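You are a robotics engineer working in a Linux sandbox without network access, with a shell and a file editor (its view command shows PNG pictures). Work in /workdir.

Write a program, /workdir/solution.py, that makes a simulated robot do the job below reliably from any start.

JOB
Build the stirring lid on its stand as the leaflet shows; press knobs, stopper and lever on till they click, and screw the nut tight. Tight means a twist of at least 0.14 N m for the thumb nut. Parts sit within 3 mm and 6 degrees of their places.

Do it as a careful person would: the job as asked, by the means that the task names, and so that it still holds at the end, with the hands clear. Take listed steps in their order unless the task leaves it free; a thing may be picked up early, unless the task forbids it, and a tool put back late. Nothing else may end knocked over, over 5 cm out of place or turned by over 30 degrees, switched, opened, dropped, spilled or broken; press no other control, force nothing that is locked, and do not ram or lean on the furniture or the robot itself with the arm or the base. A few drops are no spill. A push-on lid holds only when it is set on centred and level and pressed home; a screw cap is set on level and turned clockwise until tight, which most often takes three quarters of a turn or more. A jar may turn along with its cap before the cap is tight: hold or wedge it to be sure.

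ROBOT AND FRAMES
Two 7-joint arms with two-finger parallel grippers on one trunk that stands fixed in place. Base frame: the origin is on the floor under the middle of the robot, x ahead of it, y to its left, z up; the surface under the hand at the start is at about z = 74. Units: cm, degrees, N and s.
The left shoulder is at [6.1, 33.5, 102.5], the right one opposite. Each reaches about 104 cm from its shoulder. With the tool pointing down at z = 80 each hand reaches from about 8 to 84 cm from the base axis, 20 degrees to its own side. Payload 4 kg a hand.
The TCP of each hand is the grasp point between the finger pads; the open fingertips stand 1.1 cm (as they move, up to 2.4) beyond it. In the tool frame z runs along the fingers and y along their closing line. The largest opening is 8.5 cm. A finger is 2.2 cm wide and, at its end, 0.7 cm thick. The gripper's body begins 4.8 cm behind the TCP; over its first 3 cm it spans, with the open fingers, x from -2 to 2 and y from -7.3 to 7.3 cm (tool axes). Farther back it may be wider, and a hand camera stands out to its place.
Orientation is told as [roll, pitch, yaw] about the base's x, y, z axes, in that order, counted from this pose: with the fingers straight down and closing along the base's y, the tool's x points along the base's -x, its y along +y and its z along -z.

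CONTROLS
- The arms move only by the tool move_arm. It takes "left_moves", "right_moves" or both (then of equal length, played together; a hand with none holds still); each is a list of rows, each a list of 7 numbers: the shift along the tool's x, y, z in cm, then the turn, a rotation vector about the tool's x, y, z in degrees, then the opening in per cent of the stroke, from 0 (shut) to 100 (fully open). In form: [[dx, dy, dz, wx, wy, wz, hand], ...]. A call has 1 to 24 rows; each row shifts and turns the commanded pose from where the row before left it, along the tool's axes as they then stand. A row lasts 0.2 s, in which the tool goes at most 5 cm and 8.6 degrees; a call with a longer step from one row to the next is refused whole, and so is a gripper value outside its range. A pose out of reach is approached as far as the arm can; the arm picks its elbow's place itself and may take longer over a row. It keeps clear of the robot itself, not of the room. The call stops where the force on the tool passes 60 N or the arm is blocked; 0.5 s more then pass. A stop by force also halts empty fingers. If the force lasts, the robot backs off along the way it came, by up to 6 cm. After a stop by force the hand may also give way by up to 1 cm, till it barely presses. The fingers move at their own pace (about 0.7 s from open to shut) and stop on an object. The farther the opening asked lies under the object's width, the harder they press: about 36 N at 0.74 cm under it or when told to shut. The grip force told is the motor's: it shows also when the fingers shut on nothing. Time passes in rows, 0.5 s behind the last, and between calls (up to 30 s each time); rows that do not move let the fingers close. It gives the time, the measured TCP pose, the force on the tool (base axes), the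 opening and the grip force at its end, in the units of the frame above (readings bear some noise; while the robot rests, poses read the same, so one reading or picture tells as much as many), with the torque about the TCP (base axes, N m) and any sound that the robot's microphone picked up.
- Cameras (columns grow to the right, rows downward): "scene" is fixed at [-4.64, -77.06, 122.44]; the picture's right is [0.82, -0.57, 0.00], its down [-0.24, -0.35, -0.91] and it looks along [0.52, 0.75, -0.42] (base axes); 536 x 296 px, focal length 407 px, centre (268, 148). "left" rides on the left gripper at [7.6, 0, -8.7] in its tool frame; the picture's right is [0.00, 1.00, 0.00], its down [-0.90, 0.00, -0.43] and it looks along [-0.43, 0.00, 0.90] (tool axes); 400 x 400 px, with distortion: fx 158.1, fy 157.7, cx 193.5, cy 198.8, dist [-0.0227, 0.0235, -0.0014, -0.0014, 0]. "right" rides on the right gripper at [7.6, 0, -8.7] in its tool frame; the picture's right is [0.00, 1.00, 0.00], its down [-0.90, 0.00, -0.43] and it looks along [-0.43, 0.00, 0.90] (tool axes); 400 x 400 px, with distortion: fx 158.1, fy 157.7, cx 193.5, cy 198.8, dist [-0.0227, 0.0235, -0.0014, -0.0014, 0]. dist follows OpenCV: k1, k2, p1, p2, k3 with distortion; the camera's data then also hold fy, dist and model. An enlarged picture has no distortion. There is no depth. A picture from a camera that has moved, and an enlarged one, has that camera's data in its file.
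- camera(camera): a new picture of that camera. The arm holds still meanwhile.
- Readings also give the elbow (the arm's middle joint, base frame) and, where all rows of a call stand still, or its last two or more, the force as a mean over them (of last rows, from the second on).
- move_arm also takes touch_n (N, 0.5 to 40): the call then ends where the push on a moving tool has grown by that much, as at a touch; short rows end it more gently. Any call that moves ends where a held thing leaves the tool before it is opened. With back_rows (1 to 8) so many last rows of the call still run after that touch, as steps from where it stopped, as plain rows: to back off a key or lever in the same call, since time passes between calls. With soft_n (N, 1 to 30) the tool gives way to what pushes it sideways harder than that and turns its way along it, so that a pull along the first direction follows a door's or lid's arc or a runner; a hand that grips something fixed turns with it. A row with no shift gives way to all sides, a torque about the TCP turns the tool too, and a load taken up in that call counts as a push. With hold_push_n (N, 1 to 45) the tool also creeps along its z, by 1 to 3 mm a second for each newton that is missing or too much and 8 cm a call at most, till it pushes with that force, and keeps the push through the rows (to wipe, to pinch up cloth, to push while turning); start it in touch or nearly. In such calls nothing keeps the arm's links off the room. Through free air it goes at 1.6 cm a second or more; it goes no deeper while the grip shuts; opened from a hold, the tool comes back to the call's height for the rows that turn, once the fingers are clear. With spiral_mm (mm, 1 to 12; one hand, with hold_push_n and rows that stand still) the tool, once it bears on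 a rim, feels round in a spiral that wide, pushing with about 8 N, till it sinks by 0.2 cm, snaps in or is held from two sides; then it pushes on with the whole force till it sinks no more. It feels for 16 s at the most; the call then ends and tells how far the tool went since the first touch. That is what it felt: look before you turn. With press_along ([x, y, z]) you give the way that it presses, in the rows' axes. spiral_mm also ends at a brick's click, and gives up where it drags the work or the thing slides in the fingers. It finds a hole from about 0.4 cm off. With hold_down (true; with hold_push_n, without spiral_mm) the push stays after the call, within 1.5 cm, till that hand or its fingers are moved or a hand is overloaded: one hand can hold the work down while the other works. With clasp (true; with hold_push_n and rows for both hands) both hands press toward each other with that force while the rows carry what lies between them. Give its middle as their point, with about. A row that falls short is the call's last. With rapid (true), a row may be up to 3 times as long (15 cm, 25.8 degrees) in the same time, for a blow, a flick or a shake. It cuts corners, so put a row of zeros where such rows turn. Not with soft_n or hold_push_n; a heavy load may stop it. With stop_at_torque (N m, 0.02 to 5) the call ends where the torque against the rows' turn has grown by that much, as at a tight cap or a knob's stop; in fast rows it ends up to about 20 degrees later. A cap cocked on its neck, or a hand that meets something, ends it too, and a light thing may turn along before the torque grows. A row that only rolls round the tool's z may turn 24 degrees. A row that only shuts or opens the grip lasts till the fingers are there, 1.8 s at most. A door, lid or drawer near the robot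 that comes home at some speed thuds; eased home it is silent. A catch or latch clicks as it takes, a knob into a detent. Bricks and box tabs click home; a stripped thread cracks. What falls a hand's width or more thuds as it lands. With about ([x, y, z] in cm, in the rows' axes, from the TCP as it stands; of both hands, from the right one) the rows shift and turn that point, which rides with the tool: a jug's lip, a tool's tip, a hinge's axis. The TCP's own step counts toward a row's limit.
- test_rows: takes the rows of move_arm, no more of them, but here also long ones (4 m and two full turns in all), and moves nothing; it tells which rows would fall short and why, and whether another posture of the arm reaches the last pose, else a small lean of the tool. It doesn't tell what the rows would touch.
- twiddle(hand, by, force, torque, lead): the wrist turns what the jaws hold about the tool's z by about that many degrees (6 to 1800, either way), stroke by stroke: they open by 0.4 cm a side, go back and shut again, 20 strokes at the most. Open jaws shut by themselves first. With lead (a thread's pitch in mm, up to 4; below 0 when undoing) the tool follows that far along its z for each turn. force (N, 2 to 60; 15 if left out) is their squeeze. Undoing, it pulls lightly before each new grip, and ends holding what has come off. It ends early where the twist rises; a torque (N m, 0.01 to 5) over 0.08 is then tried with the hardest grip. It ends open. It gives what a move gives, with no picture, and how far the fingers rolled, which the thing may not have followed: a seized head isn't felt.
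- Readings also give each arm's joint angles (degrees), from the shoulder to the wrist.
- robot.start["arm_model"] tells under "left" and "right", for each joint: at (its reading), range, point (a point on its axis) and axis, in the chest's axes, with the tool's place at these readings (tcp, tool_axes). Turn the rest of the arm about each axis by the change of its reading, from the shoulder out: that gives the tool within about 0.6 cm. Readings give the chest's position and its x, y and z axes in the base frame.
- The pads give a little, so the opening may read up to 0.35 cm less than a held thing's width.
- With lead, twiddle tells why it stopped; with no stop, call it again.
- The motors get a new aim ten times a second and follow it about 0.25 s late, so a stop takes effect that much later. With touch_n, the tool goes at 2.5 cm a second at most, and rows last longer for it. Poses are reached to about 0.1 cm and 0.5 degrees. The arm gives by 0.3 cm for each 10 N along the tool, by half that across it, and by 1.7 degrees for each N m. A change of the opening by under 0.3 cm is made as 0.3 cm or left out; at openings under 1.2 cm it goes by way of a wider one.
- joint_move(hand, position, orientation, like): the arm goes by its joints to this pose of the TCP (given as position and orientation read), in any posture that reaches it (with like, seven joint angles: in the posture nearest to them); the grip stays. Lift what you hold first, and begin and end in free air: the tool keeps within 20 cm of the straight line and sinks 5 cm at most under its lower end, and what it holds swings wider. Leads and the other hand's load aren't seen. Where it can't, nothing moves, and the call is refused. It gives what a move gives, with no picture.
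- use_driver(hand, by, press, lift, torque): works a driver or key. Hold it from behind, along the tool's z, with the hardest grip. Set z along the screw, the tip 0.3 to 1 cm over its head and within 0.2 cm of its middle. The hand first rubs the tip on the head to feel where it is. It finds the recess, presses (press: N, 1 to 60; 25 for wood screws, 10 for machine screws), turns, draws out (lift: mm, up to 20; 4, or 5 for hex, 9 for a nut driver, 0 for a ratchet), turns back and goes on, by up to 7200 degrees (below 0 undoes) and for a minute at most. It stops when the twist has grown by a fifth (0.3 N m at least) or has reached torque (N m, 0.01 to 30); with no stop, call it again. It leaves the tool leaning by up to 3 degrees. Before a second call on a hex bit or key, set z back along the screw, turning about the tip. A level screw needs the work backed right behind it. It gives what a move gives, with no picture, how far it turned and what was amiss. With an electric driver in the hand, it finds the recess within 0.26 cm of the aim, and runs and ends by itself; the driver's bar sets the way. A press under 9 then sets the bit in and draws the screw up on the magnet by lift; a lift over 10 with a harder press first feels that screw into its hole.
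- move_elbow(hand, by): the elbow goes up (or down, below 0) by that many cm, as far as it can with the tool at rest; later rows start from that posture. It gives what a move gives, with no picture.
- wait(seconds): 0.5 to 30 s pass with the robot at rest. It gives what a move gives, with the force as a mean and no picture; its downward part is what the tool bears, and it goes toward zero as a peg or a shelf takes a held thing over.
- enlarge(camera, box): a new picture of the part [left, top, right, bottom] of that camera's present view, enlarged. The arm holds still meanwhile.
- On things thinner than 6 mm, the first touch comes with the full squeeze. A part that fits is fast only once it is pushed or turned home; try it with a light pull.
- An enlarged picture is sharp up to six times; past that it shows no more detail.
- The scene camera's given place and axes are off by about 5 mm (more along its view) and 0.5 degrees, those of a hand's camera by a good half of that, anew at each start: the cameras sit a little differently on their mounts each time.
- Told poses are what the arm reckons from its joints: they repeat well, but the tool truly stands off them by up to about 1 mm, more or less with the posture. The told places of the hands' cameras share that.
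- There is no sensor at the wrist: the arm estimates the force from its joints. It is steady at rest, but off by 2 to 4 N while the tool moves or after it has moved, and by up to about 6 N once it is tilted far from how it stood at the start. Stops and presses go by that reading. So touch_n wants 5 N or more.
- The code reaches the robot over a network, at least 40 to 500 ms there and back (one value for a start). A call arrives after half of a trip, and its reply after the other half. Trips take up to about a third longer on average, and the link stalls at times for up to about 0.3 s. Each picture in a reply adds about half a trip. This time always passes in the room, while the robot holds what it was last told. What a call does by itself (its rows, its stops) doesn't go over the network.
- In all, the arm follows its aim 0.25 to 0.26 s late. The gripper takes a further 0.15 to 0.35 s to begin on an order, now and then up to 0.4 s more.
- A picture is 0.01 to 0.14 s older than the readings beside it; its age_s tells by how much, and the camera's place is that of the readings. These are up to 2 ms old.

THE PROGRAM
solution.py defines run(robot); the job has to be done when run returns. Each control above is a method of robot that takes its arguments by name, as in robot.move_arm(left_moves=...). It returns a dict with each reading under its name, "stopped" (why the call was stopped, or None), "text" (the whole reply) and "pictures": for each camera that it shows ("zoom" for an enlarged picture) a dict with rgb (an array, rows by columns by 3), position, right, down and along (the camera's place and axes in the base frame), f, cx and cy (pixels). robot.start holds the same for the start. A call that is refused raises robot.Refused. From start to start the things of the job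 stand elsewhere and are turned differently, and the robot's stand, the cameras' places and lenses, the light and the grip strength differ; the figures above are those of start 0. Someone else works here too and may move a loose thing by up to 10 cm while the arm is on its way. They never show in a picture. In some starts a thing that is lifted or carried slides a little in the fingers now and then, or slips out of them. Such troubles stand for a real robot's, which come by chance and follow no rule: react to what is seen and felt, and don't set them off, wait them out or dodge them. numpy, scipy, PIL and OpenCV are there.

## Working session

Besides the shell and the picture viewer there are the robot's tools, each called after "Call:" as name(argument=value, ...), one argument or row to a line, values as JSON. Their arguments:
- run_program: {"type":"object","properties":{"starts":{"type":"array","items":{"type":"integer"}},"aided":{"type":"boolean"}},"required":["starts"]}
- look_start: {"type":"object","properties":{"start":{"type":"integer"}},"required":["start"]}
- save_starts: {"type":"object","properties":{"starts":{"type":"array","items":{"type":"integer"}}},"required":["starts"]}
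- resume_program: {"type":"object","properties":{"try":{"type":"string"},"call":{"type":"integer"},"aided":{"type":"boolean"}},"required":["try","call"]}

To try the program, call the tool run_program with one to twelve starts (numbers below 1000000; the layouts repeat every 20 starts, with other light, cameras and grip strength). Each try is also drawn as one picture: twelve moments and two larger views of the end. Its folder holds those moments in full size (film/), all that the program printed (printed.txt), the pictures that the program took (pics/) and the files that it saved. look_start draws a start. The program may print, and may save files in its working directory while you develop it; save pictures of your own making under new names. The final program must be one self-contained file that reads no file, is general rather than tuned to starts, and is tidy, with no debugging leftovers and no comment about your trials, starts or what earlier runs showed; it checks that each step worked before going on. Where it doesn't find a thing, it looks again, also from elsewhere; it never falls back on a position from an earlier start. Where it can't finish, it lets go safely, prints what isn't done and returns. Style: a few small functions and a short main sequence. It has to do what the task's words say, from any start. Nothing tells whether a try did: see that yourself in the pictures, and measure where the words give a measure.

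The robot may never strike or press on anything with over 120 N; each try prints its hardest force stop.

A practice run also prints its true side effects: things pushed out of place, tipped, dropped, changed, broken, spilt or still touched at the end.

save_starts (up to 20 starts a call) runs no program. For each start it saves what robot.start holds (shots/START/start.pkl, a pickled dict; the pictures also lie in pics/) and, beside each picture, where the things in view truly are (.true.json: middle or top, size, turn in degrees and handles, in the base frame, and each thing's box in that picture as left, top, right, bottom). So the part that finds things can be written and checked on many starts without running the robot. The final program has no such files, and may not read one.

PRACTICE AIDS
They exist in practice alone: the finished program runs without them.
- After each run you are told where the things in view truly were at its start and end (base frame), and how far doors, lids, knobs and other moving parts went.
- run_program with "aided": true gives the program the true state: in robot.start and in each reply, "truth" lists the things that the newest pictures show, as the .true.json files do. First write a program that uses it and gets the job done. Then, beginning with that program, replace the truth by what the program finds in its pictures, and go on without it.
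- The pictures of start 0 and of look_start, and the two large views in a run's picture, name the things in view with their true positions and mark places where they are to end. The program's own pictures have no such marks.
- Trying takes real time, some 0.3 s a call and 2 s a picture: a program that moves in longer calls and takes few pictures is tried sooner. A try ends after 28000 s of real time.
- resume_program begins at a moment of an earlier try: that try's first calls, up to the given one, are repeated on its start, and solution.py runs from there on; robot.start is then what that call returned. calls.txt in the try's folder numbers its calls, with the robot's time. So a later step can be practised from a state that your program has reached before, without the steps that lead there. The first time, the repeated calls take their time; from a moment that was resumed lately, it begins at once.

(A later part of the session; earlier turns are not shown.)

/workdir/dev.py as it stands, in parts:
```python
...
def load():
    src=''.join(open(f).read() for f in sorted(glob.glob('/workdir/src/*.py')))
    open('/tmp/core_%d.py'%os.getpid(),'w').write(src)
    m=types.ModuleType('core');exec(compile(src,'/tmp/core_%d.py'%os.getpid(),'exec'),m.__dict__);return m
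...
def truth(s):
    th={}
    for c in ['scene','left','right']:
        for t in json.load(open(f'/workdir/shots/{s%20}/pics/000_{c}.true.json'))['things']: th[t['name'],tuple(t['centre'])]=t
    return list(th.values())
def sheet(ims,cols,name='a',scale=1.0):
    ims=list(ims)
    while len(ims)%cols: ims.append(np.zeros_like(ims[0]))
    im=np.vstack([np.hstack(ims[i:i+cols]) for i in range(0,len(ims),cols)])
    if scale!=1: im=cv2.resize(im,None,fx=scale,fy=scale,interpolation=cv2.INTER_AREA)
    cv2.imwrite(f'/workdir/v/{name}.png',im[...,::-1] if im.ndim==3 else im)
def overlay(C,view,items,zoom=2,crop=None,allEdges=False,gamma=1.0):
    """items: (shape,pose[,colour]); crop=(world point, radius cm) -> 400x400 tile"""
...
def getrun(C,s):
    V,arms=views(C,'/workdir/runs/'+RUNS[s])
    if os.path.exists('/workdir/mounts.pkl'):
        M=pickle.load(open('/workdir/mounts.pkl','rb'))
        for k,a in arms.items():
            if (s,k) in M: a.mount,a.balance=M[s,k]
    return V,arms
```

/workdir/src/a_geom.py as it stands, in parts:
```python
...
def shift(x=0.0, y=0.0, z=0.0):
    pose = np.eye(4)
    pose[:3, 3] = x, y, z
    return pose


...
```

```bash
cd /workdir && cat src/e_parts.py src/f_find.py
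```

```text
# ------------------------------------------------------------------------------------------ parts

class Kind:
    """What is known of a sort of thing: its shape, its symmetry, how it may lie and where to hold it.

    A grip is (middle, closing axis, width, half sizes of the touched patch); the first is the best.
    `rests` are the tilts in which it lies on a flat top, upright first; `leans` are others it may have.
    `hole` is the radius of a blind hole in its underside, if only that tells its two ends apart.
    """

    def __init__(self, name, shape, spins=1, flips=False, rests=(), leans=(), grips=(), hole=0.0):
        self.name, self.shape, self.grips, self.hole = name, shape, grips, hole
        self.round = spins > 4
        self.rests, self.leans = [np.eye(4), *rests], list(leans)
        self.flip = shift(z=shape.corners[:, 2].max() + shape.corners[:, 2].min()) @ turn(X, 180)
        self.symmetries = np.array([turn(Z, 360 * spin / spins) @ flip for spin in range(spins)
                                    for flip in [np.eye(4), self.flip][:1 + flips]])


def turned(name, pieces, width, band, flips=False, hole=0.0, **looks):
    """A round part, held by a band of its side or from end to end."""
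    shape = Shape(pieces, 0.1, **looks)
    height, (low, high) = 2 * shape.middle[2], band
    return Kind(name, shape, 24, flips, hole=hole, rests=[turn(Y, tilt) for tilt in (90, 180)[:2 - flips]],
                leans=[turn(Y, tilt) for tilt in (45, 135)[:2 - flips]],
                grips=[((0, 0, (low + high) / 2), Y, width, (0, 0, (high - low) / 2)),
                       ((0, 0, height / 2), Z, height, (width / 4, width / 4, 0))])


def pin(colour, radius, bottom, top, at=(0, 0)):
    return lathe(colour, (radius, bottom), (radius, top - 0.12), (radius - 0.08, top), at=at, sides=16)


def radial_grips(height, width, half):
    return [((0, 0, height), turn(Z, yaw)[:3, 1], width, (0, 0, half)) for yaw in range(0, 180, 15)]


PAIR = (-1, 1)
SIDES = [turn(X, 90), turn(X, -90), turn(X, 180)]
KNOB_PINS = [(3.0, 3.8), (-3.0, 3.8), (-3.0, -3.8), (3.0, -3.8)]

STAND = Kind("stand", Shape([
    block("slate", (-7.25, 9.75), (-7, 7), (0, 0.8), 0.06), *hoop("white", 5.02, 5.75, 7.98, 8.0),
    *[block("yellow", (6.4, 7.3), (1.3 * side, 1.8 * side), (8.1, 8.9)) for side in PAIR],
    block("", (6.4, 7.3), (-2, 2), (0.8, 8.1)), rod("", 1.0, 0.8, 2.7, sides=12),
    *[block("", (2.3 * side, 3.3 * side), (-0.8, 0.8), (0.8, 4.0)) for side in PAIR],
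    *[rod("", 0.3, 0.8, 7.4, (3.8 * x, 3.8 * y), 8) for x in PAIR for y in PAIR]], 0.4, creases=False))
SMALL_BOARD = Kind("board of small parts", Shape([
    block("wood", (-10.95, 10.95), (-10.95, 10.95), (0, 1.2), 0.05), rod("dark", 0.75, 1.2, 1.95, (3.46, -7.8), 16),
    *[rod("", 0.25, 1.2, 2.05, (-7.53, y), 12) for y in (-7.8, -2.6, 2.6, 7.8)],
    rod("", 0.36, 1.2, 2.4, (-2.03, 2.6), 12), rod("", 0.26, 1.2, 2.25, (-2.03, -2.6), 12),
    block("", (1.96, 4.96), (7.2, 8.4), (1.2, 1.9)), block("", (7.77, 9.15), (-5, -4), (1.2, 2.4))], 0.5, creases=False))
LARGE_BOARD = Kind("board of large parts", Shape([
    block("wood", (-12.7, 12.7), (-11.45, 11.45), (0, 1.2), 0.05), rod("dark", 0.88, 1.2, 3.25, (7.7, -4.97), 16),
    *[block("", (5.0, 10.4), (y - 0.3, y + 0.3), (1.2, 2.0)) for y in (3.45, 8.25)]], 0.5, creases=False))
LEAFLET = Kind("leaflet", Shape([block("white", (0, 0.2), (-21, 21), (z, z + 2)).moved(turn(Y, 30))
                                 for z in range(0, 30, 2)], 1.0, creases=False))

PADDLE = Kind("paddle", Shape([
    block("white", (-3.58, 3.58), (-0.15, 0.15), (2.35, 5.2), 0.05), rod("white", 0.6, 2.4, 5.7, sides=16),
    lathe("white", (0.4, 12.6), (0.4, 13.3), (0.3, 13.5), sides=16), rod("", 0.39, 0, 12.7, sides=16)], 0.15, sheen=0.3),
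    spins=2, leans=[turn(X, 90)], grips=radial_grips(11.6, 0.8, 1.5))
LID = Kind("lid", Shape([
    rod("white", 5.9, 0.7, 1.3, sides=48), block("white", (5.7, 11.2), (-1.1, 1.1), (0.8, 1.8), 0.1),
    rod("white", 1.1, 1.2, 2.1), rod("white", 0.7, 1.2, 2.1, (0, 3.6), 24), rod("", 4.95, 0, 0.7),
    *[pin("white", 0.3, 1.2, 2.3, at) for at in KNOB_PINS], pin("white", 0.35, 1.2, 2.5, (4.6, 0)),
    pin("white", 0.25, 1.7, 2.8, (9.2, 0)), block("dark", (-5.2, -3.2), (-1, 1), (1.89, 1.9)),
    block("", (-5.7, -2.5), (-1.5, 1.5), (1.2, 1.5)),
    *[block("", (-5.75, -2.45), (1.5 * side, 1.78 * side), (1.2, 2.3)) for side in PAIR],
    *[block("", (1.55 * side - 4.1, 1.75 * side - 4.1), (-1.4, 1.4), (1.2, 2.1)) for side in PAIR]], 0.2),
    grips=radial_grips(1.7, 2.2, 0.4) + [((9.8, 0, 1.3), Y, 2.2, (1.0, 0, 0.4))])
KNOB = turned("knob", [lathe("blue", (0.79, 0.53), (0.79, 1.73), (0.58, 1.95)), rod("blue", 0.755, 0, 0.7)],
              1.5, (0.2, 1.75), hole=0.33)
STOPPER = turned("stopper", [lathe("white", (0.655, 0.75), (0.655, 2.07), (0.53, 2.18)),
                             lathe("white", (0.29, 0), (0.38, 0.16), (0.38, 0.75))], 1.3, (0.8, 2.05))
SHUTTER = Kind("shutter", Shape([
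    block("dark", (-1.5, 1.5), (-1.4, 1.4), (0, 0.3)), block("dark", (-0.83, 0.83), (-0.58, 0.58), (0.2, 1.6)),
    pin("dark", 0.24, 1.5, 2.5)], 0.12), spins=2, leans=[turn(axis, tilt) for axis in (X, Y) for tilt in (60, 120)],
    grips=[((0, 0, 1.0), Y, 1.2, (0.8, 0, 0.55)), ((0, 0, 1.0), X, 1.7, (0, 0.55, 0.55))])
SHORT_SPRING = turned("short spring", [rod("gold coil", 0.46, 0.02, 1.13)], 1.0, (0.05, 1.1), flips=True, creases=False)
LEVER = Kind("lever", Shape([
    rod("red", 0.8, 0, 2.2), pin("red", 0.245, 2.1, 3.0), block("red", (0.5, 2.37), (-0.69, 0.69), (1.21, 2.08), 0.06),
    block("red", (2.25, 5.78), (-0.88, 0.88), (1.84, 2.38), 0.06)], 0.15),
    rests=[turn(Y, 20.3), *SIDES[:2]], leans=SIDES[2:],
    grips=[((0, 0, 1.2), Y, 1.6, (0, 0, 0.95)), ((2.5, 0, 1.8), X, 6.6, (0, 0.3, 0.5))])
SEAL = turned("seal", [rod("orange", 0.96, 0, 0.8)], 1.9, (0, 0.8), flips=True)
LONG_SPRING = turned("long spring", [rod("steel coil", 0.64, 0.08, 1.72)], 1.4, (0.1, 1.7), flips=True, creases=False)
LINK = Kind("link frame", Shape([
    *[rod("yellow", 0.66, 0, 0.7, (4.35 * end, 0), 24) for end in PAIR],
    *[beam("yellow", (3.95 * x, 0.41 * y), (2.2 * x, 1.9 * y), 0.38, 0, 0.68) for x in PAIR for y in PAIR],
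    *[beam("yellow", (-2.2, 1.9 * y), (2.2, 1.9 * y), 0.38, 0, 0.68) for y in PAIR]], 0.25),
    spins=2, flips=True, leans=SIDES[:1], grips=[((0, 0, 0.35), Y, 4.2, (1.5, 0, 0.35))])
WASHER = turned("washer", [rod("yellow", 1.06, 0, 0.4)], 2.1, (0, 0.4), flips=True, sheen=0.55)
BAR = Kind("drive bar", Shape([
    rod("green", 0.9, 0, 1.0), block("green", (-2.96, 2.96), (-0.37, 0.37), (0.01, 0.99))], 0.15),
    spins=2, flips=True, leans=SIDES[:1],
    grips=[((0, 0, 0.5), Y, 1.8, (0, 0, 0.5)), ((0, 0, 0.5), X, 6.0, (0, 0.35, 0.45))])
NUT = turned("thumb nut", [lathe("dark", (1.19, 0), (1.22, 1.5), (0.85, 1.68))], 2.4, (0.1, 1.5), hole=0.42, sheen=0.55)


class Thing:
    """A thing on the table and where it was last seen."""

    def __init__(self, kind, pose=None):
        self.kind, self.shape, self.pose = kind, kind.shape, pose
        self.fitted = False

    @property
    def middle(self):
        return apply(self.pose, self.shape.middle)


def hand_boxes(width):
    """Boxes round the gripper in the tool frame: the fingertips, and all that is behind them."""
    half, tip = width / 2, fingertip(width)
    tips = [((-1.1, half, tip - 3.75), (1.1, half + 0.68, tip)), ((-0.8, half, tip - 3.75), (0.8, half + 1.35, tip - 0.45))]
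    rest = [((-1.95, half + 0.3, tip - 7.0), (1.95, half + 3.3, tip - 3.7)), ((-2.0, 0, -10.0), (2.0, 7.3, -4.5)),
            ((-5.2, 0, -13.0), (3.8, 3.8, -7.9)), ((3.8, 0, -11.7), (10.2, 2.0, -7.9)),
            ((-4.5, 0, -17.0), (8.3, 4.5, -13.0)), ((-4.7, 0, -37.0), (4.7, 4.7, -17.0))]
    return np.array(tips), np.array(rest)


@functools.cache
def hand_points(width):
    """Points over the surface of the fingertips, and over that of the rest of the hand."""
    def cover(boxes, spacing):
        found = []
        for low, high in boxes:
            axes = [np.linspace(a, b, int((b - a) / spacing) + 2) for a, b in zip(low, high)]
            grid = np.stack(np.meshgrid(*axes), axis=-1).reshape(-1, 3)
            found.append(grid[((grid == low) | (grid == high)).any(axis=1)])
        return np.vstack(found + [points * [1, -1, 1] for points in found])

    tips, rest = hand_boxes(width)
    return cover(tips, 0.45), cover(rest, 2.2)


class Relief:
    """How high things stand over each spot of the table, as they are and widened by three margins."""

    CORNER, CELL, SIZE = np.array([5.0, -90.0]), 0.1, (1900, 950)
    EXACT, TIGHT, EASY, LOOSE = range(4)

    def __init__(self, things, table):
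        exact = np.full(self.SIZE, table, np.float32)
        pieces = [apply(thing.pose, piece.corners) for thing in things for piece in thing.shape.pieces]
        for corners in sorted(pieces, key=lambda corners: corners[:, 2].max()):
            cells = (16 * (corners[:, :2] - self.CORNER) / self.CELL).astype(np.int32)
            cv2.fillConvexPoly(exact, cv2.convexHull(cells), float(corners[:, 2].max()), cv2.LINE_4, 4)
        discs = [cv2.getStructuringElement(cv2.MORPH_ELLIPSE, (size, size)) for size in (3, 9)]
        self.maps = [exact, *[cv2.dilate(exact, disc) for disc in discs], cv2.dilate(exact, np.ones((23, 23)))]

    def height(self, points, margin):
        cells = np.rint((points[..., :2] - self.CORNER) / self.CELL).astype(int)
        return self.maps[margin][np.clip(cells[..., 1], 0, self.SIZE[0] - 1), np.clip(cells[..., 0], 0, self.SIZE[1] - 1)]

    def gaps(self, tools, points, margin):
        """For each pose of the tool, how far the lowest of its points is above what lies under it."""
        spread = points @ tools[:, :3, :3].transpose(0, 2, 1) + tools[:, None, :3, 3]
        return (spread[..., 2] - self.height(spread, margin)).min(axis=1)


# ---------------------------------------------------------------------------------- telling things

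def candidates(kind, views, level):
    """Places where the pictures show a patch of a kind's colour and about its size."""
    own = np.vstack([piece.corners for piece in kind.shape.pieces if piece.colour == kind.shape.colours[0]])
    radius = np.sort(np.ptp(own, axis=0))[1] / 2
    found = []
    for view in views:
        eye = view.camera[:3, 3]
        shrink = min(4 * (eye[2] - level) / (radius * view.focal), 1.0)
        like = cv2.resize(view.likeness(kind.shape.colours[0]), None, fx=shrink, fy=shrink, interpolation=cv2.INTER_AREA)
        blob = cv2.GaussianBlur(like, (0, 0), 2.5) - cv2.GaussianBlur(like, (0, 0), 6.0)
        for row, column in np.argwhere((blob == cv2.dilate(blob, np.ones((7, 7)))) & (blob > 0.06)):
            ray = view.ray((np.array([column, row]) + 0.5) / shrink - 0.5)
            point = eye + ray * (level - eye[2]) / ray[2]
            if ray[2] < -0.4 and view.shows(point[None])[0]:
                found.append((blob[row, column], point))
    places = []
    for _, point in sorted(found, key=lambda pair: -pair[0]):
        if all(np.linalg.norm(point - other) > max(radius, 1.0) for other in places):
            places.append(point)
    return places


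def attitudes(kind, tilt, step=15):
    """A tilt turned to every heading that makes a difference."""
    if kind.round and abs(tilt[2, 2]) > 0.99:
        return [tilt]
    return [turn(Z, yaw) @ tilt for yaw in range(0, 360, step)]


def hole_shows(kind, pose, views, blockers):
    """Evidence that the end which the pose takes for the underside is the one with the hole."""
    circle = np.array([turn(Z, yaw)[:3, 0] for yaw in range(0, 360, 20)])
    radius, evidence = kind.shape.corners[:, 0].max(), 0.0
    for view, (sign, end) in itertools.product(views, ((1, pose), (-1, pose @ kind.flip))):
        facing = unit(view.camera[:3, 3] - end[:3, 3]) @ -end[:3, 2]
        inner, outer = apply(end, 0.5 * kind.hole * circle), apply(end, 0.72 * radius * circle)
        if facing > 0.3 and view.shows(inner, blockers).all():
            shade = [np.median(np.log(sample(view.smooth, view.project(ring)[None]).sum(axis=2) + 10))
                     for ring in (inner, outer[view.shows(outer, blockers)])]
            evidence += sign * facing ** 2 * np.clip(shade[1] - shade[0] - 0.15, -0.2, 0.3)
    return evidence


def seated(kind, pose, views, relief, blockers):
    """Fits a thing without changing its tilt, set down on the top that it is nearest to."""
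    pose, _ = fit(kind.shape, pose, views, LEVEL, reach=0.5, blockers=blockers)
    corners = apply(pose, kind.shape.corners)
    foot = corners[:, 2].min()
    drops = relief.height(corners[corners[:, 2] < foot + 0.05], Relief.EXACT) - foot
    drop = drops[abs(drops).argmin()]
    if abs(drop) > 0.35:
        return pose, fit(kind.shape, pose, views, LEVEL, reach=0.2, blockers=blockers)[1] - 0.15
    return fit(kind.shape, shift(z=drop) @ pose, views, SLIDING, reach=0.2, blockers=blockers)


def recognise(kind, middle, views, slack, relief, blockers):
    """The likeliest pose of a thing of this kind near a point, and how well it explains the pictures."""
    ranked = [match(kind.shape, attitudes(kind, tilt), middle, views, slack) for tilt in kind.rests + kind.leans]
    best = max(ranks[0][0] for ranks in ranked)
    tried = []
    for number, ranks in enumerate(ranked):
        rivals = [rank for rank in ranks if np.linalg.norm(difference(ranks[0][1], rank[1])[3:]) > 50]
        for score, pose in ranks[:1] + rivals[:3 * (not kind.round)]:
            if score < 0.85 * best:
                continue
            if number < len(kind.rests):
                tried.append(seated(kind, pose, views, relief, blockers))
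            pose, share = fit(kind.shape, pose, views, blockers=blockers)
            tried.append((pose, share - 0.12))
    pose, share = max(tried, key=lambda pair: pair[1])
    return pose, share * ramp(best, 0.2, 0.6)
```

```bash
cd /workdir && cat dev.py collect.py collect2.py cal.py t2.py
```

```text
"""development helpers (not part of the solution)"""
import glob,json,pickle,time,os,sys,types
import numpy as np,cv2
def load():
    src=''.join(open(f).read() for f in sorted(glob.glob('/workdir/src/*.py')))
    open('/tmp/core_%d.py'%os.getpid(),'w').write(src)
    m=types.ModuleType('core');exec(compile(src,'/tmp/core_%d.py'%os.getpid(),'exec'),m.__dict__);return m
class Tap:
    """logs every call; keeps what is needed to rebuild the views"""
    def __init__(s,robot,n0=0):
        s._r=robot;s.start=robot.start;s.Refused=robot.Refused;s.n=n0;s.tag='';s.log=open('calls.log','w');s.meta=[];s.last=dict(robot.start)
    def __getattr__(s,name):
        def f(**kw):
            t=time.time();s.n+=1
            short={k:(v if not k.endswith('moves') else (len(v),np.round(np.sum(v,0)[:6],2).tolist(),round(v[-1][6],1))) for k,v in kw.items()}
            short={k:(np.round(v,1).tolist() if k in('position','orientation','like') else v) for k,v in short.items()}
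            try: r=getattr(s._r,name)(**kw)
            except s.Refused as e:
                print(s.n,s.tag,name,short,'REFUSED',e,file=s.log,flush=True);raise
            s.last.update(r)
            side=kw.get('hand') or kw.get('camera') or ('left' if 'left_moves' in kw else 'right')
            if name in('enlarge','camera'):
                s.meta.append(dict(n=s.n,tag=s.tag,side=side,read={k:v for k,v in s.last.items() if k.startswith(side+'_')},truth=r.get('truth')))
                print(s.n,s.tag,name,short,'%.1fs'%(time.time()-t),file=s.log,flush=True)
            else:
                extra=[l for l in r['text'].split('\n') if not l.startswith(('left_','right_','time','chest','stopped')) and 'joints allow' not in l]
                print(s.n,s.tag,name,short,'->',r.get('time'),*[r.get(side+'_'+k) for k in('position','orientation','force','moment','gripper_width','grasp_force','joint angles')],r['stopped'] or '',*extra,'%.1fs'%(time.time()-t),file=s.log,flush=True)
            return r
        return f
    def save(s):
        pickle.dump(s.meta,open('meta.pkl','wb'))
class FakeArm:
    def __init__(s,side): s.side=side;s.mount=np.eye(4);s.balance=np.ones(3)
def views(C,run,arms=None):
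    """rebuilds the views of a run: list of views with .tag and .n"""
    arms=arms or {k:FakeArm(k) for k in('left','right')};out=[]
    M=pickle.load(open(run+'/meta.pkl','rb'))
    F=sorted(glob.glob(run+'/pics/*_zoom.json'),key=lambda f:int(os.path.basename(f).split('_')[0]))[-len(M):]
    for m,f in zip(M,F):
        f=[f]
        if m['side']=='scene': continue
        p=json.load(open(f[0]));p['rgb']=cv2.imread(f[0][:-4]+'png')[...,::-1].copy()
        a=arms[m['side']];r=m['read'];T=np.eye(4)
        T[:3,:3]=C.Rotation.from_euler('xyz',r[a.side+'_orientation'],degrees=True).as_matrix()
        a.pose=C.placed(T@C.DOWN,r[a.side+'_position']);a.width=r[a.side+'_gripper_width']
        v=C.View(p,a);v.tag=m['tag'];v.n=m['n'];v.truth=m.get('truth');out.append(v)
    return out,arms
def truth(s):
    th={}
    for c in ['scene','left','right']:
        for t in json.load(open(f'/workdir/shots/{s%20}/pics/000_{c}.true.json'))['things']: th[t['name'],tuple(t['centre'])]=t
    return list(th.values())
def sheet(ims,cols,name='a',scale=1.0):
    ims=list(ims)
    while len(ims)%cols: ims.append(np.zeros_like(ims[0]))
    im=np.vstack([np.hstack(ims[i:i+cols]) for i in range(0,len(ims),cols)])
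    if scale!=1: im=cv2.resize(im,None,fx=scale,fy=scale,interpolation=cv2.INTER_AREA)
    cv2.imwrite(f'/workdir/v/{name}.png',im[...,::-1] if im.ndim==3 else im)
def overlay(C,view,items,zoom=2,crop=None,allEdges=False,gamma=1.0):
    """items: (shape,pose[,colour]); crop=(world point, radius cm) -> 400x400 tile"""
    if crop is None: x0,y0,size=0,0,view.rgb.shape[1];out=size*zoom
    else:
        c=view.project(np.array(crop[0],float));r=crop[1]*view.scale(np.array(crop[0],float));x0,y0,size=c[0]-r,c[1]-r,2*r;out=200*zoom
    k=out/size
    im=cv2.warpAffine(view.rgb,np.array([[k,0,-x0*k],[0,k,-y0*k]]),(out,out),flags=cv2.INTER_CUBIC)
    if gamma!=1: im=(255*(im/255.)**gamma).astype('u1')
    for it in items:
        shape,pose=it[:2];col=it[2] if len(it)>2 else (255,0,255)
        eye=C.apply(C.inverse(pose),view.camera[:3,3])
        if allEdges:
            f=(shape.faces*C.unit(shape.points-eye)[:,None]).sum(2)<0
            i=np.flatnonzero((f[:,0]!=f[:,1])|(f.all(1)&((shape.faces[:,0]*shape.faces[:,1]).sum(1)<.85)))
            i=i[shape.entries(eye,shape.points[i]).min(1)>.998]
        else: i=shape.outline(eye)[0]
        for p in (view.project(C.apply(pose,shape.points[i]))-[x0,y0])*k:
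            if abs(p).max()<1e4: cv2.circle(im,(int(p[0]*8),int(p[1]*8)),7,col,-1,cv2.LINE_AA,3)
    return im
def rectify(C,view,pose,xs,ys,res=40,grid=True):
    """the picture seen on the plane z=0 of pose"""
    u,v=np.meshgrid(np.arange(xs[0],xs[1],1/res),np.arange(ys[1],ys[0],-1/res))
    im=cv2.remap(view.rgb,view.project(C.apply(pose,np.stack([u,v,0*u],-1))).astype('f4'),None,cv2.INTER_CUBIC)
    if grid:
        for x in range(int(np.ceil(xs[0])),int(xs[1])+1):
            for y in range(int(np.ceil(ys[0])),int(ys[1])+1):
                cv2.circle(im,(int(round((x-xs[0])*res)),int(round((ys[1]-y)*res))),1+(x%5==0 and y%5==0),(255,0,255),-1)
    return im
def bundle(C,make,p0,instances,arms=(),spans=(.4,.25,.15,.08,.06),psig=.3,spacing=.15,verbose=True,creases=True,sheen=0):
    """make(p)->pieces; instances: [pose,views,spread]; refines p, poses and the arms' mounts"""
    p=np.array(p0,float);n=len(p);ni=len(instances)
    x=np.r_[p,np.zeros(6*ni),np.concatenate([C.difference(np.eye(4),a.mount) for a in arms]) if arms else []]
    x0=np.r_[p,np.zeros(6*ni+6*len(arms))]
    sig=np.r_[np.full(n,1.)*psig,np.concatenate([i[2] for i in instances]),np.tile([.25,.25,.4,.3,.3,.3],len(arms))]
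    base=[i[0].copy() for i in instances]
    def state(x):
        for k,a in enumerate(arms): a.mount=C.stepped(np.eye(4),x[n+6*ni+6*k:][:6])
        return [C.stepped(C.placed(np.eye(4),b[:3,3]),x[n+6*k:][:6])@C.placed(b,[0,0,0]) for k,b in enumerate(base)]
    from scipy.spatial import cKDTree
    for span in spans:
        pieces=make(x[:n]);S=C.Shape(pieces,spacing,creases,sheen)
        counts=np.maximum(np.round(np.linalg.norm(np.vstack([q.edges for q in pieces])[:,1],axis=1)/spacing),1).astype(int)*(np.repeat(S.colours,[len(q.edges) for q in pieces])!='')
        al=np.concatenate([(np.arange(c)+.5)/max(c,1) for c in counts]);ei=np.repeat(np.arange(len(counts)),counts)
        def pts(p):
            e=np.vstack([q.edges for q in make(p)])[ei];return e[:,0]+al[:,None]*e[:,1]
        P0=S.points;dP=np.array([(pts(x[:n]+.01*w)-P0)/.01 for w in np.eye(n)]).reshape(n,len(P0),3);pl=x[:n].copy();tree=cKDTree(P0)
        poses=state(x);obs=[]
        for k,i in enumerate(instances):
            for v in i[1]:
                q,pix,nor,st=C.find_edges(S,poses[k],v,span,i[3](v) if len(i)>3 else ())
                if len(q): obs.append((k,v,tree.query(q)[1],pix,nor,st*min(1,60/len(q)),np.full(len(q),max(.6*span*v.scale(poses[k][:3,3]),1))))
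        def res(x):
            poses=state(x);P=P0+np.tensordot(x[:n]-pl,dP,1)
            return np.concatenate([((v.project(C.apply(poses[k],P[i]))-pix)*nor).sum(1) for k,v,i,pix,nor,_,_ in obs])
        w=np.concatenate([o[5] for o in obs]);tol=np.concatenate([o[6] for o in obs])
        x=x0+C.settle(lambda s:res(x0+s),w,tol,x-x0,sig)
    r=res(x)
    for i,T in zip(instances,state(x)): i[0]=T
    if verbose: print('inliers %.2f rms %.2f'%(np.average(abs(r)<1.5*tol,weights=w),np.sqrt(np.average(np.minimum(r*r,4),weights=w))),'p',np.round(x[:n],3).tolist())
    return x[:n]
RUNS={0:'008_start0',**{s:f'009_start{s}' for s in(1,2,4,7,11,13,14,16)}}
def getrun(C,s):
    V,arms=views(C,'/workdir/runs/'+RUNS[s])
    if os.path.exists('/workdir/mounts.pkl'):
        M=pickle.load(open('/workdir/mounts.pkl','rb'))
        for k,a in arms.items():
            if (s,k) in M: a.mount,a.balance=M[s,k]
    return V,arms
import dev,numpy as np
C=dev.load()
from types import SimpleNamespace
def viewpoint(a,target,d,dist,yaws=range(-180,180,15),pitches=(0,-15,15,-30,30),zmin=80):
    d=C.unit(np.array(d,float));eye=np.array(target)+dist*d;best=None
    for yaw in yaws:
        for p in pitches:
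            T=C.turn(C.Z,yaw)@C.turn(C.Y,p)@C.DOWN
            s=T[:3,:3].T@-d;fw=np.degrees(np.arctan2(-s[0],s[2]));sw=np.degrees(np.arcsin(s[1]))
            if not(-10<fw<27 and abs(sw)<35): continue
            T=C.placed(T,eye-T[:3,:3]@C.CAMERA[:3,3])
            if T[2,3]<zmin: continue
            r=a.posture(T)
            if r is None: continue
            c=r[1]+np.linalg.norm(C.difference(a.pose,T)[3:])/60+abs(p)/30
            if best is None or c<best[0]: best=c,T
def travel(a,T,top=96):
    j,_=a.posture(T);now=a.pose
    if np.abs(j-a.reading('joint angles')).max()<45 and C.distance(now,T)<25 and abs(j[6])<145:
        return a.move(T)
    up=C.placed(now,[*now[:2,3],max(top,now[2,3])]);over=C.placed(T,[*T[:2,3],max(top,T[2,3])])
    if now[2,3]<top: a.move(up)
    try: a.swing_to(over,(a.posture(over) or (j,))[0])
    except a.robot.Refused as e: print('refused',e); a.move(over)
    a.move(T)
def run(robot):
    import os;SEED=int(os.getcwd().split('start')[-1])
    r=dev.Tap(robot);rd=dict(robot.start);L,R=C.Arm(r,'left',rd),C.Arm(r,'right',rd)
    try:
        th={}
        for t in dev.truth(SEED): th.setdefault(t['name'],[]).append(np.array(t['centre']))
        w=th['thrust washer'][0];S=np.array([w[0]+.5,w[1]+15.5,74])
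        for a,o in((L,R),(R,L)):
            travel(o,C.shift(38,42*o.outward,108)@C.DOWN)
            travel(a,C.shift(48,12*a.outward,108)@C.DOWN)
            r.tag='over';a.look(a.pose[:3,3]-[4,0,34],40)
            for y in(-4.5,4.5):
                r.tag='finger';a.look(C.apply(a.pose,[1,y,0]),1)
            for yaw,d in((-60,[0,0,1]),(0,[-.6,0,1]),(0,[0,.5,1]),(0,[0,-.5,1]),(60,[.3,0,1]),(120,[0,.3,1])):
                T=viewpoint(a,S+[0,0,5],d,24,yaws=[yaw,yaw+15,yaw-15],zmin=88)
                if T is None: print('none',yaw);continue
                travel(a,T);r.tag='stand';a.look(S+[0,0,4],12)
            if a is L:
                for dy in(-6,6):
                    travel(a,viewpoint(a,S+[-4,30,0],[0,dy,30],31,zmin=92))
                    r.tag='leftboard';a.look(S+[-4,30,1],19)
                for k,rad in(('pouring lid',10),('stirring paddle',8),('link frame',6)):
                    P=th[k][0]
                    for d in([-.3,-.35,1],[-.3,.35,1]):
                        T=viewpoint(a,P,d,22,zmin=92) 
                        if T is None: T=viewpoint(a,P,d,28,zmin=92)
                        travel(a,T);r.tag=k;a.look(P,rad)
            else:
                for dy in(7,-7):
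                    travel(a,viewpoint(a,S+[-5,-24,0],[0,dy,30],31,zmin=92))
                    for dx in(-8,8):
                        for dy2 in(-9,9):
                            r.tag='rightboard';a.look(S+[-5+dx,-24+dy2,1],10.5)
                for k,Ps in th.items():
                    if k in('pouring lid','stirring paddle','link frame','lid stand','stirring lid leaflet'): continue
                    for P in Ps:
                        for d in([-.15,-.4,1],[-.15,.4,1])+(([-.7,0,1],[.5,0,1]) if k in('clamp knob','thumb nut','shaft seal') and abs(P[2]-76.2)>.05 and abs(P[2]-75.6)>.05 else ()):
                            T=viewpoint(a,P,d,19,zmin=86 if P[1]+d[1]*17>S[1]-22 else 80)
                            if T is None: T=viewpoint(a,P,d,22,zmin=86)
                            if T is None: print('no view',k);continue
                            travel(a,T);r.tag=k;a.look(P,4.2)
    finally: r.save()
import dev,numpy as np
from collect import C,travel
def viewpoint(a,target,d,dist,zmin=84):
    d=C.unit(np.array(d,float));eye=np.array(target)+dist*d;best=None
    for yaw in range(-180,180,15):
        for p in (0,-15,15,-30,30):
            T=C.turn(C.Z,yaw)@C.turn(C.Y,p)@C.DOWN
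            s=T[:3,:3].T@-d;fw=np.degrees(np.arctan2(-s[0],s[2]));sw=np.degrees(np.arcsin(s[1]))
            if not(-10<fw<42 and abs(sw)<10): continue
            T=C.placed(T,eye-T[:3,:3]@C.CAMERA[:3,3])
            if T[2,3]<zmin: continue
            r=a.posture(T)
            if r is None: continue
            c=r[1]+abs(p)/30
            if best is None or c<best[0]: best=c,T
def run(robot):
    import os;SEED=int(os.getcwd().split('start')[-1])
    r=dev.Tap(robot);rd=dict(robot.start);L,R=C.Arm(r,'left',rd),C.Arm(r,'right',rd)
    try:
        th={t['name']:t for t in dev.truth(SEED)}
        w=th['thrust washer']['centre'];S=C.shift(w[0]+.5,w[1]+16.72,74)@C.turn(C.Z,-90)
        t=th['pouring lid'];Ld=C.shift(*t['centre'][:2],75.2)@C.turn(C.Z,t['yaw'])@C.shift(-2.65)
        travel(R,C.shift(38,-42,108)@C.DOWN);a=L
        def go(T):
            n=a.pose;a.move(C.placed(n,[*n[:2,3],max(102,n[2,3])]));o=C.placed(T,[*T[:2,3],102]);j=a.posture(o) or a.posture(T);a.swing_to(o,j[0]);a.move(T)
        for az,el in((180,25),(135,25),(225,30),(90,30),(180,60),(90,65),(270,65),(0,80)):
            d=[np.cos(np.radians(az)),np.sin(np.radians(az)),np.tan(np.radians(el))]
            T=viewpoint(a,C.apply(Ld,[1,0,1.5]),d,25 if el<50 else 19,82)
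            if T is None: print('none',az,el);continue
            go(T)
            for p in([-4,0,1.5],[0,0,1.5],[4,0,1.5],[9,0,1.5],[0,3.5,1.5],[0,-3.5,1.5]):
                r.tag=f'lid {az} {el}';a.look(C.apply(Ld,p),5)
        P=np.array(th['stirring paddle']['centre'])
        for az,el in((180,25),(150,30)):
            d=[np.cos(np.radians(az)),np.sin(np.radians(az)),np.tan(np.radians(el))]
            T=viewpoint(a,P,d,24,82)
            if T is None: print('none',az,el);continue
            go(T)
            for z in(-3,5): r.tag='paddle';a.look(P+[0,0,z],5)
        for az,el in((180,25),(205,40),(180,60),(180,85)):
            d=[np.cos(np.radians(az)),np.sin(np.radians(az)),np.tan(np.radians(el))]
            T=viewpoint(a,C.apply(S,[2,0,5]),d,25,86)
            if T is None: print('none',az,el);continue
            go(T)
            for p in([0,0,3],[6.5,0,7]): r.tag='stand';a.look(C.apply(S,p),5)
    finally: r.save()
import dev,numpy as np,cv2,pickle,glob,sys
C=dev.load()
np.set_printoptions(precision=3,suppress=True,linewidth=170)
STAND=C.Shape(C.hoop('white',5.02,5.75,8.0,8.02)+[C.block('slate',(-7.25,9.75),(-7,7),(0,.82),.06),C.block('',(6.4,7.6),(-2,2),(0,8.9))],.5,False)
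M={};D=[]
for s in dev.RUNS:
    V,arms=dev.getrun(C,s)
    th={t['name']:np.array(t['centre']) for t in dev.truth(s)};w=th['thrust washer']
    for side,a in arms.items():
        T=C.shift(w[0]+.5,w[1]+16.72,74)@C.turn(C.Z,-90)
        vs=[v for v in V if v.tag=='stand' and v.arm.side==side];fs=[v for v in V if v.tag=='finger' and v.arm.side==side]
        def place(st):
            a.mount=C.stepped(np.eye(4),st[:6]);return [C.stepped(T,st[6:])]*len(vs)+[v.tool for v in fs]
        st0,sh0=C.adjust([(STAND,v) for v in vs],place,(.25,.25,.4,.3,.3,.3,1,1,.01,.01,.01,5),.5)
        base=C.stepped(np.eye(4),st0[:6])
        def place(st):
            a.mount=C.stepped(base,st[:6]);return [C.stepped(T,st[6:])]*len(vs)+[v.tool for v in fs]
        st,sh=C.adjust([(STAND,v) for v in vs]+[(C.fingers(v.width),v) for v in fs],place,(.25,.25,.4,.3,.3,.3,1,1,1,.01,.01,5),.2)
        place(st);M[s,side]=a.mount,a.balance
        d=np.r_[C.difference(C.CAMERA@base,C.CAMERA@a.mount)[3:],(C.CAMERA@a.mount-C.CAMERA@base)[:3,3],st[6:9]];D.append(d)
        print(s,side[0],'%.2f %.2f'%(sh0,sh),d)
print(np.mean(D,0),np.std(D,0))
pickle.dump(M,open('mounts.pkl','wb'))
import dev,numpy as np,pickle,time,sys
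C=dev.load();np.set_printoptions(precision=2,suppress=True,linewidth=170)
N={'clamp knob':C.KNOB,'vent stopper':C.STOPPER,'spout shutter':C.SHUTTER,'short spring':C.SHORT_SPRING,'thumb lever':C.LEVER,'shaft seal':C.SEAL,'long spring':C.LONG_SPRING,'link frame':C.LINK,'thrust washer':C.WASHER,'drive bar':C.BAR,'thumb nut':C.NUT,'pouring lid':C.LID,'stirring paddle':C.PADDLE}
TR,TL=pickle.load(open('boards.pkl','rb'))
if __name__=='__main__':
  out={}
  for k,s in enumerate((0,2,4,7,11,13,14,16)):
    V,arms=dev.getrun(C,s);t=[t for t in dev.truth(s) if t['name']=='link frame'][0]
    B=[C.Thing(C.SMALL_BOARD,TR[k]),C.Thing(C.LARGE_BOARD,C.shift(*t['centre'][:2],74)@C.turn(C.Z,t['yaw']+90)@C.shift(-7.7,-5.83))]
    R=C.Relief(B,74);bl=[(b.shape,b.pose) for b in B]
    for t in dev.truth(s):
        if t['name'] not in N or (len(sys.argv)>1 and t['name'] not in sys.argv): continue
        K=N[t['name']];c=np.array(t['centre']);vs=[v for v in V if v.tag==t['name'] and np.linalg.norm(v.project(c)-200)<60]
        t0=time.time();T,sh=C.recognise(K,c+[.3,-.3,.3],vs,1.0,R,bl);ev=0
        if K.hole:
            ev=C.hole_shows(K,T,vs,bl)
            if ev<0: T=T@K.flip
        e=C.apply(T,K.shape.middle)-c;tilt=C.angle(T[:3,2],C.Z)
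        bad=abs(e).max()>.15 or min(abs(tilt-t['tilt']),abs(180-tilt-t['tilt']) if len(K.symmetries)in(4,48) else 99)>5 or (not K.round and t['tilt']==0 and abs(C.wrapped(C.heading(T[:3,0])-t['yaw'],180))>2)
        out.setdefault(t['name'],[]).append((sh,time.time()-t0,abs(ev)))
        if bad: print(s,t['name'],'%.2f'%sh,e,'tilt %.0f (%d)'%(tilt,t['tilt']),'yaw %.0f (%d)'%(C.heading(T[:3,0]),t['yaw']),'hole %.2f'%ev)
  for k,v in out.items(): v=np.array(v);print(k,np.sort(v[:,0])[:9],'%.1fs'%v[:,1].mean(),np.sort(v[:,2])[:6] if v[:,2].any() else '')
```

View /workdir/v/leaf_s.png

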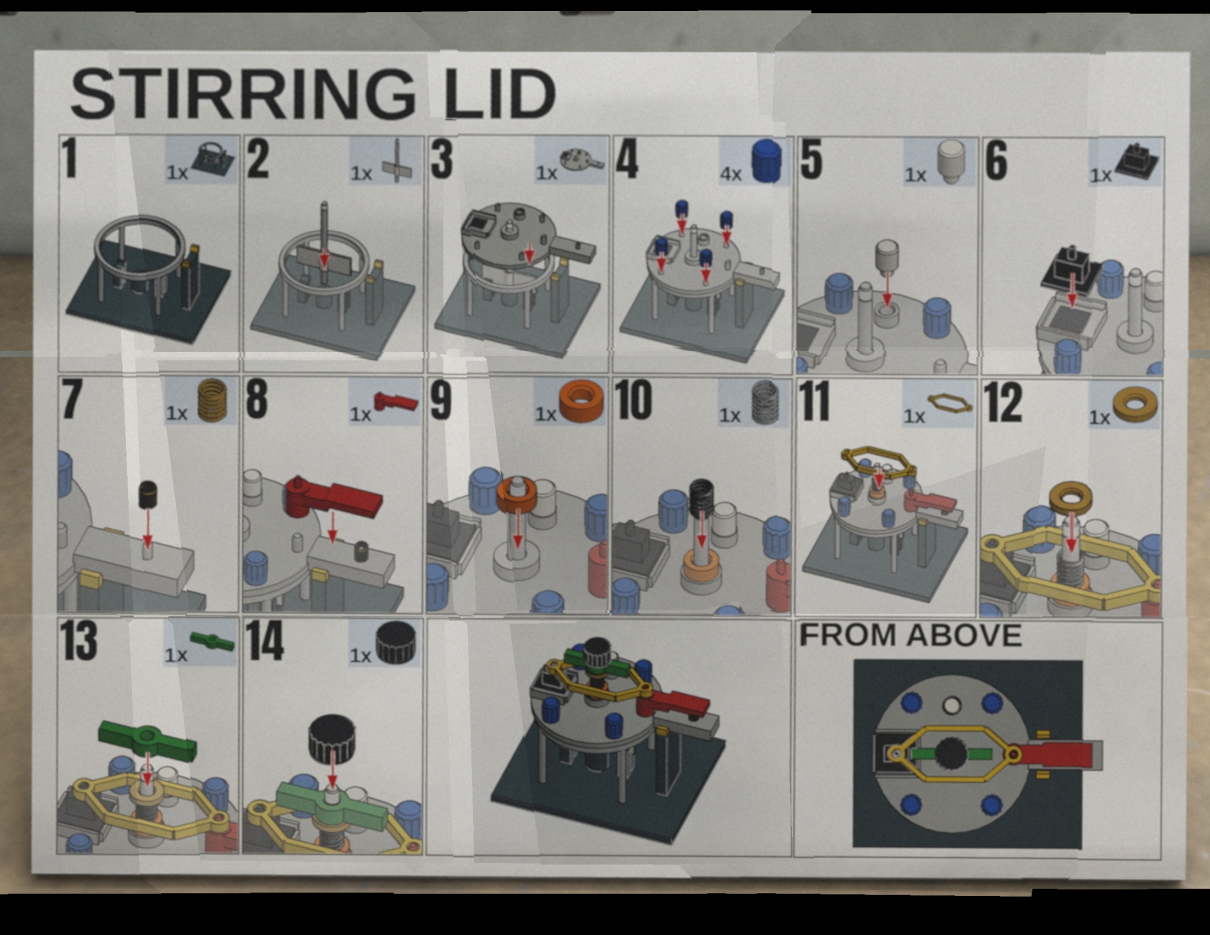

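View /workdir/start0/pics/000_scene.png

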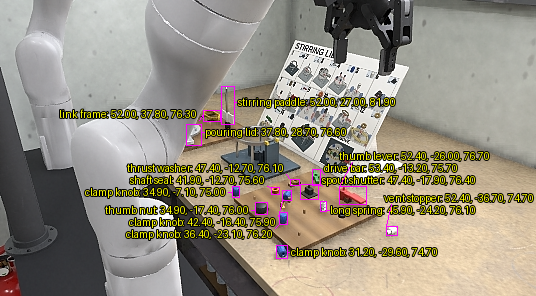

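```bash
cd /workdir && cat truths.py; python3 -c "
import dev
for t in dev.truth(0): print(t)
"; ls runs runs/008_start0 | head -40; ls v
```

```text
import json,glob,sys
for s in range(20):
    th={}
    L=[]
    for c in ['scene','left','right']:
        for t in json.load(open(f'shots/{s}/pics/000_{c}.true.json'))['things']:
            k=(t['name'],tuple(t['centre']))
            if k not in th: th[k]=t
    print('START',s,len(th))
    for k in sorted(th):
        t=th[k]; print('  ',t['name'],t['centre'],t['size'],t['yaw'],t['tilt'],t['foot_top_z'],{a:b for a,b in t.items() if a not in('name','centre','size','yaw','tilt','foot_top_z','box')} or '')
{'name': 'stirring paddle', 'centre': [52.0, 27.0, 81.9], 'size': [7.2, 1.2, 13.5], 'yaw': -90.0, 'tilt': 0, 'foot_top_z': [75.2, 88.7]}
{'name': 'pouring lid', 'centre': [37.8, 28.7, 76.6], 'size': [17.1, 11.8, 2.8], 'yaw': -100.0, 'tilt': 0, 'foot_top_z': [75.2, 78.0]}
{'name': 'spout shutter', 'centre': [47.4, -17.9, 76.4], 'size': [3.0, 2.8, 2.5], 'yaw': -90.0, 'tilt': 0, 'foot_top_z': [75.2, 77.7], 'box': [248, 172, 260, 182]}
{'name': 'short spring', 'centre': [39.4, -18.8, 75.8], 'size': [1.0, 1.0, 1.2], 'yaw': -166.0, 'tilt': 0, 'foot_top_z': [75.2, 76.3]}
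{'name': 'link frame', 'centre': [52.0, 37.8, 76.3], 'size': [10.0, 4.2, 0.7], 'yaw': -90.0, 'tilt': 0, 'foot_top_z': [76.0, 76.7]}
{'name': 'shaft seal', 'centre': [41.9, -12.7, 75.6], 'size': [1.9, 1.9, 0.8], 'yaw': -90.0, 'tilt': 0, 'foot_top_z': [75.2, 76.0], 'box': [272, 154, 281, 161]}
{'name': 'long spring', 'centre': [45.9, -24.2, 76.1], 'size': [1.4, 1.4, 1.8], 'yaw': -135.0, 'tilt': 0, 'foot_top_z': [75.2, 77.0], 'box': [229, 169, 235, 176]}
{'name': 'thrust washer', 'centre': [47.4, -12.7, 76.1], 'size': [2.1, 2.1, 0.4], 'yaw': -90.0, 'tilt': 0, 'foot_top_z': [75.9, 76.3], 'box': [269, 174, 277, 182]}
{'name': 'drive bar', 'centre': [53.4, -13.2, 75.7], 'size': [6.0, 1.8, 1.0], 'yaw': -123.0, 'tilt': 0, 'foot_top_z': [75.2, 76.2], 'box': [257, 191, 275, 204]}
{'name': 'clamp knob', 'centre': [34.9, -7.1, 75.0], 'size': [1.5, 1.5, 2.0], 'yaw': 96.0, 'tilt': 0, 'foot_top_z': [74.0, 75.9], 'box': [299, 125, 310, 132]}
{'name': 'clamp knob', 'centre': [42.4, -16.4, 75.9], 'size': [1.5, 1.5, 2.0], 'yaw': 35.0, 'tilt': 90, 'foot_top_z': [75.2, 76.7], 'box': [259, 155, 267, 164]}
{'name': 'clamp knob', 'centre': [36.4, -23.1, 76.2], 'size': [1.5, 1.5, 2.0], 'yaw': -90.0, 'tilt': 0, 'foot_top_z': [75.2, 77.1], 'box': [237, 131, 245, 138]}
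{'name': 'clamp knob', 'centre': [31.2, -29.6, 74.7], 'size': [1.5, 1.5, 2.0], 'yaw': 162.0, 'tilt': 90, 'foot_top_z': [73.7, 75.8], 'box': [210, 106, 220, 115]}
{'name': 'vent stopper', 'centre': [52.4, -36.7, 74.7], 'size': [1.3, 1.3, 2.2], 'yaw': -90.0, 'tilt': 90, 'foot_top_z': [73.7, 75.6], 'box': [184, 189, 189, 196]}
{'name': 'thumb lever', 'centre': [52.4, -26.0, 76.7], 'size': [6.6, 1.8, 3.0], 'yaw': -90.0, 'tilt': 0, 'foot_top_z': [75.2, 78.2], 'box': [212, 191, 236, 200]}
{'name': 'thumb nut', 'centre': [34.9, -17.4, 76.0], 'size': [2.4, 2.4, 1.7], 'yaw': -65.0, 'tilt': 0, 'foot_top_z': [75.2, 76.9], 'box': [259, 123, 271, 134]}
runs:
002_start1
003_start0
004_start0
005_start0
006_start0
007_start0
008_start0
009_start1
009_start11
009_start13
009_start14
009_start16
009_start2
009_start4
009_start7
010_start7

runs/008_start0:
calls.log
calls.txt
film
film.png
meta.pkl
pics
printed.txt
solution.py
a.png
b.png
c.png
leaf.png
leaf_s.png
```

```bash
cd /workdir && cat > t3.py <<'E'
import dev,numpy as np
C=dev.load()
ims=[]
for s in (0,7):
    V,arms=dev.getrun(C,s)
    for tag,k in (('over',0),('over',1),('leftboard',0),('stand',1)):
        vs=[v for v in V if v.tag==tag]; ims.append(vs[k].rgb)
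dev.sheet(ims,4)
E
python3 t3.py; python3 truths.py | grep -v "^START" | awk '{$1=$1};1' | grep -E "tilt|" | awk -F'[][]' '{print $1, $5}' | awk '{n=$1" "$2; t=$NF; c[n" tilt "t]++} END{for(k in c) print k, c[k]}' | sort
```

```text
clamp knob tilt 0 17
clamp knob tilt 180 2
clamp knob tilt 87 7
clamp knob tilt 90 54
drive bar tilt 0 20
lid stand tilt 0 1
link frame tilt 0 20
long spring tilt 0 20
pouring lid tilt 0 20
shaft seal tilt 0 13
shaft seal tilt 180 2
shaft seal tilt 47 1
shaft seal tilt 50 1
shaft seal tilt 52 1
shaft seal tilt 90 2
short spring tilt 0 19
spout shutter tilt 0 20
stirring paddle tilt 0 20
thrust washer tilt 0 20
thumb lever tilt 0 18
thumb lever tilt 90 2
thumb nut tilt 0 11
thumb nut tilt 180 4
thumb nut tilt 39 1
thumb nut tilt 40 1
thumb nut tilt 42 1
thumb nut tilt 46 1
thumb nut tilt 90 1
vent stopper tilt 0 2
vent stopper tilt 90 18
```

View /workdir/v/a.png

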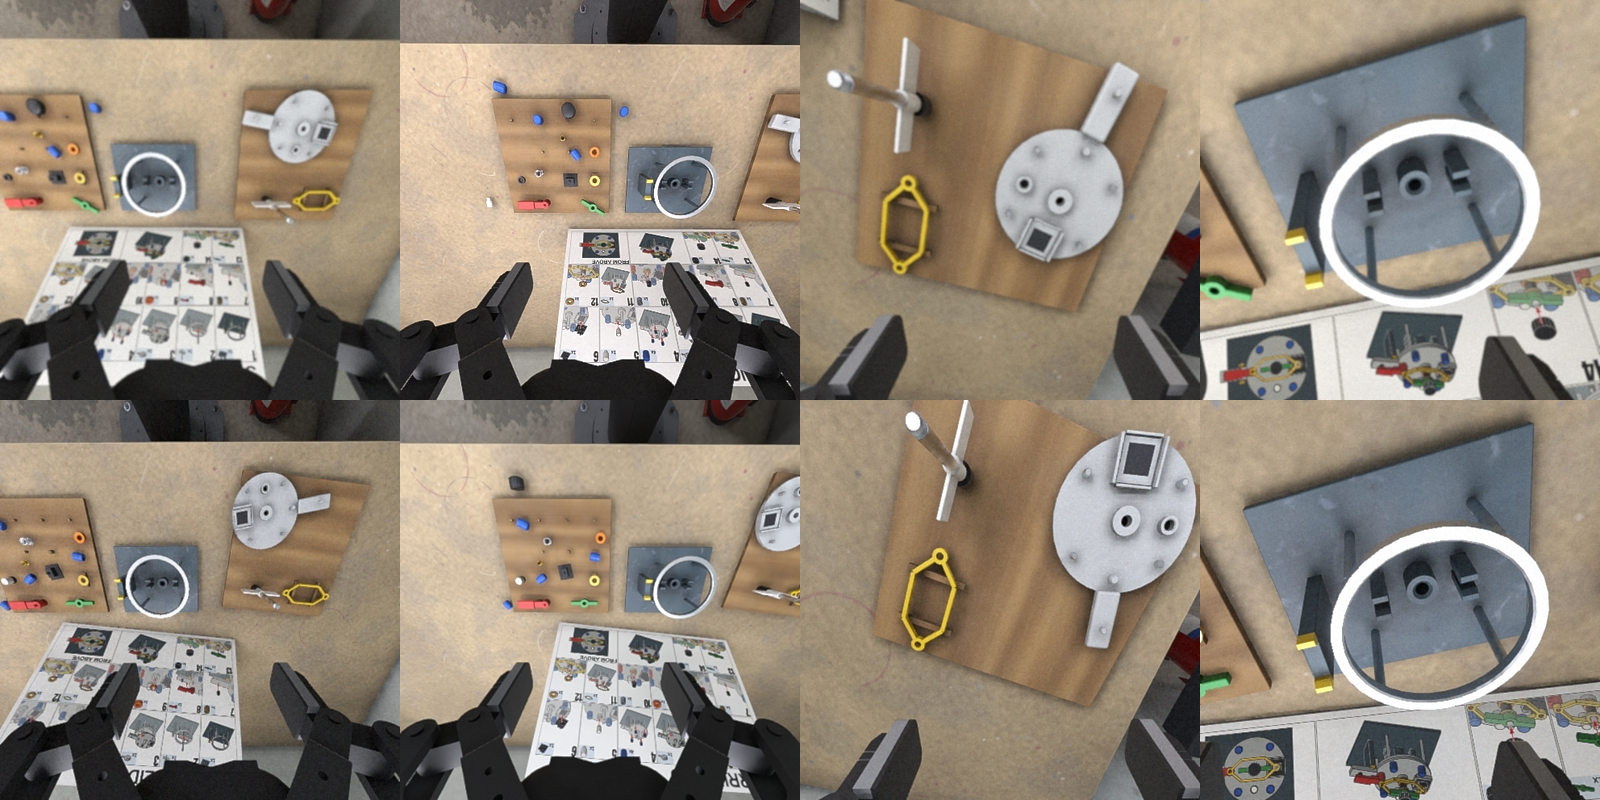

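```bash
cd /workdir && cat > t3.py <<'E'
import dev,numpy as np
C=dev.load();np.set_printoptions(precision=2,suppress=True,linewidth=170)
ims=[]
inst=[];SS=[]
for s in (0,2,4,7,11,13,14,16):
    V,arms=dev.getrun(C,s)
    w=[t for t in dev.truth(s) if t['name']=='thrust washer'][0]['centre'];S=np.array([w[0]+.5,w[1]+16.72,74]);SS.append(S)
    vs=[v for v in V if v.tag=='over']+[v for v in V if v.tag=='stand']
    T=C.shift(*(S+[11,0,0]))
    inst.append([T,vs,(2,2,.001,.01,.01,3)])
    if s in(0,7,2,16):
        ims+=[dev.overlay(C,v,[(C.LEAFLET.shape,T)],1) for v in vs[:2]]
dev.sheet(ims,4)
print([t for s in range(20) for t in dev.truth(s) if 'leaf' in t['name'] or 'stand' in t['name']])
E
python3 t3.py
```

```text
[{'name': 'lid stand', 'centre': [52.9, 7.8, 78.4], 'size': [17.0, 14.0, 8.9], 'yaw': -90.0, 'tilt': 0, 'foot_top_z': [74.0, 82.9], 'box': [290, 159, 386, 216]}]
```

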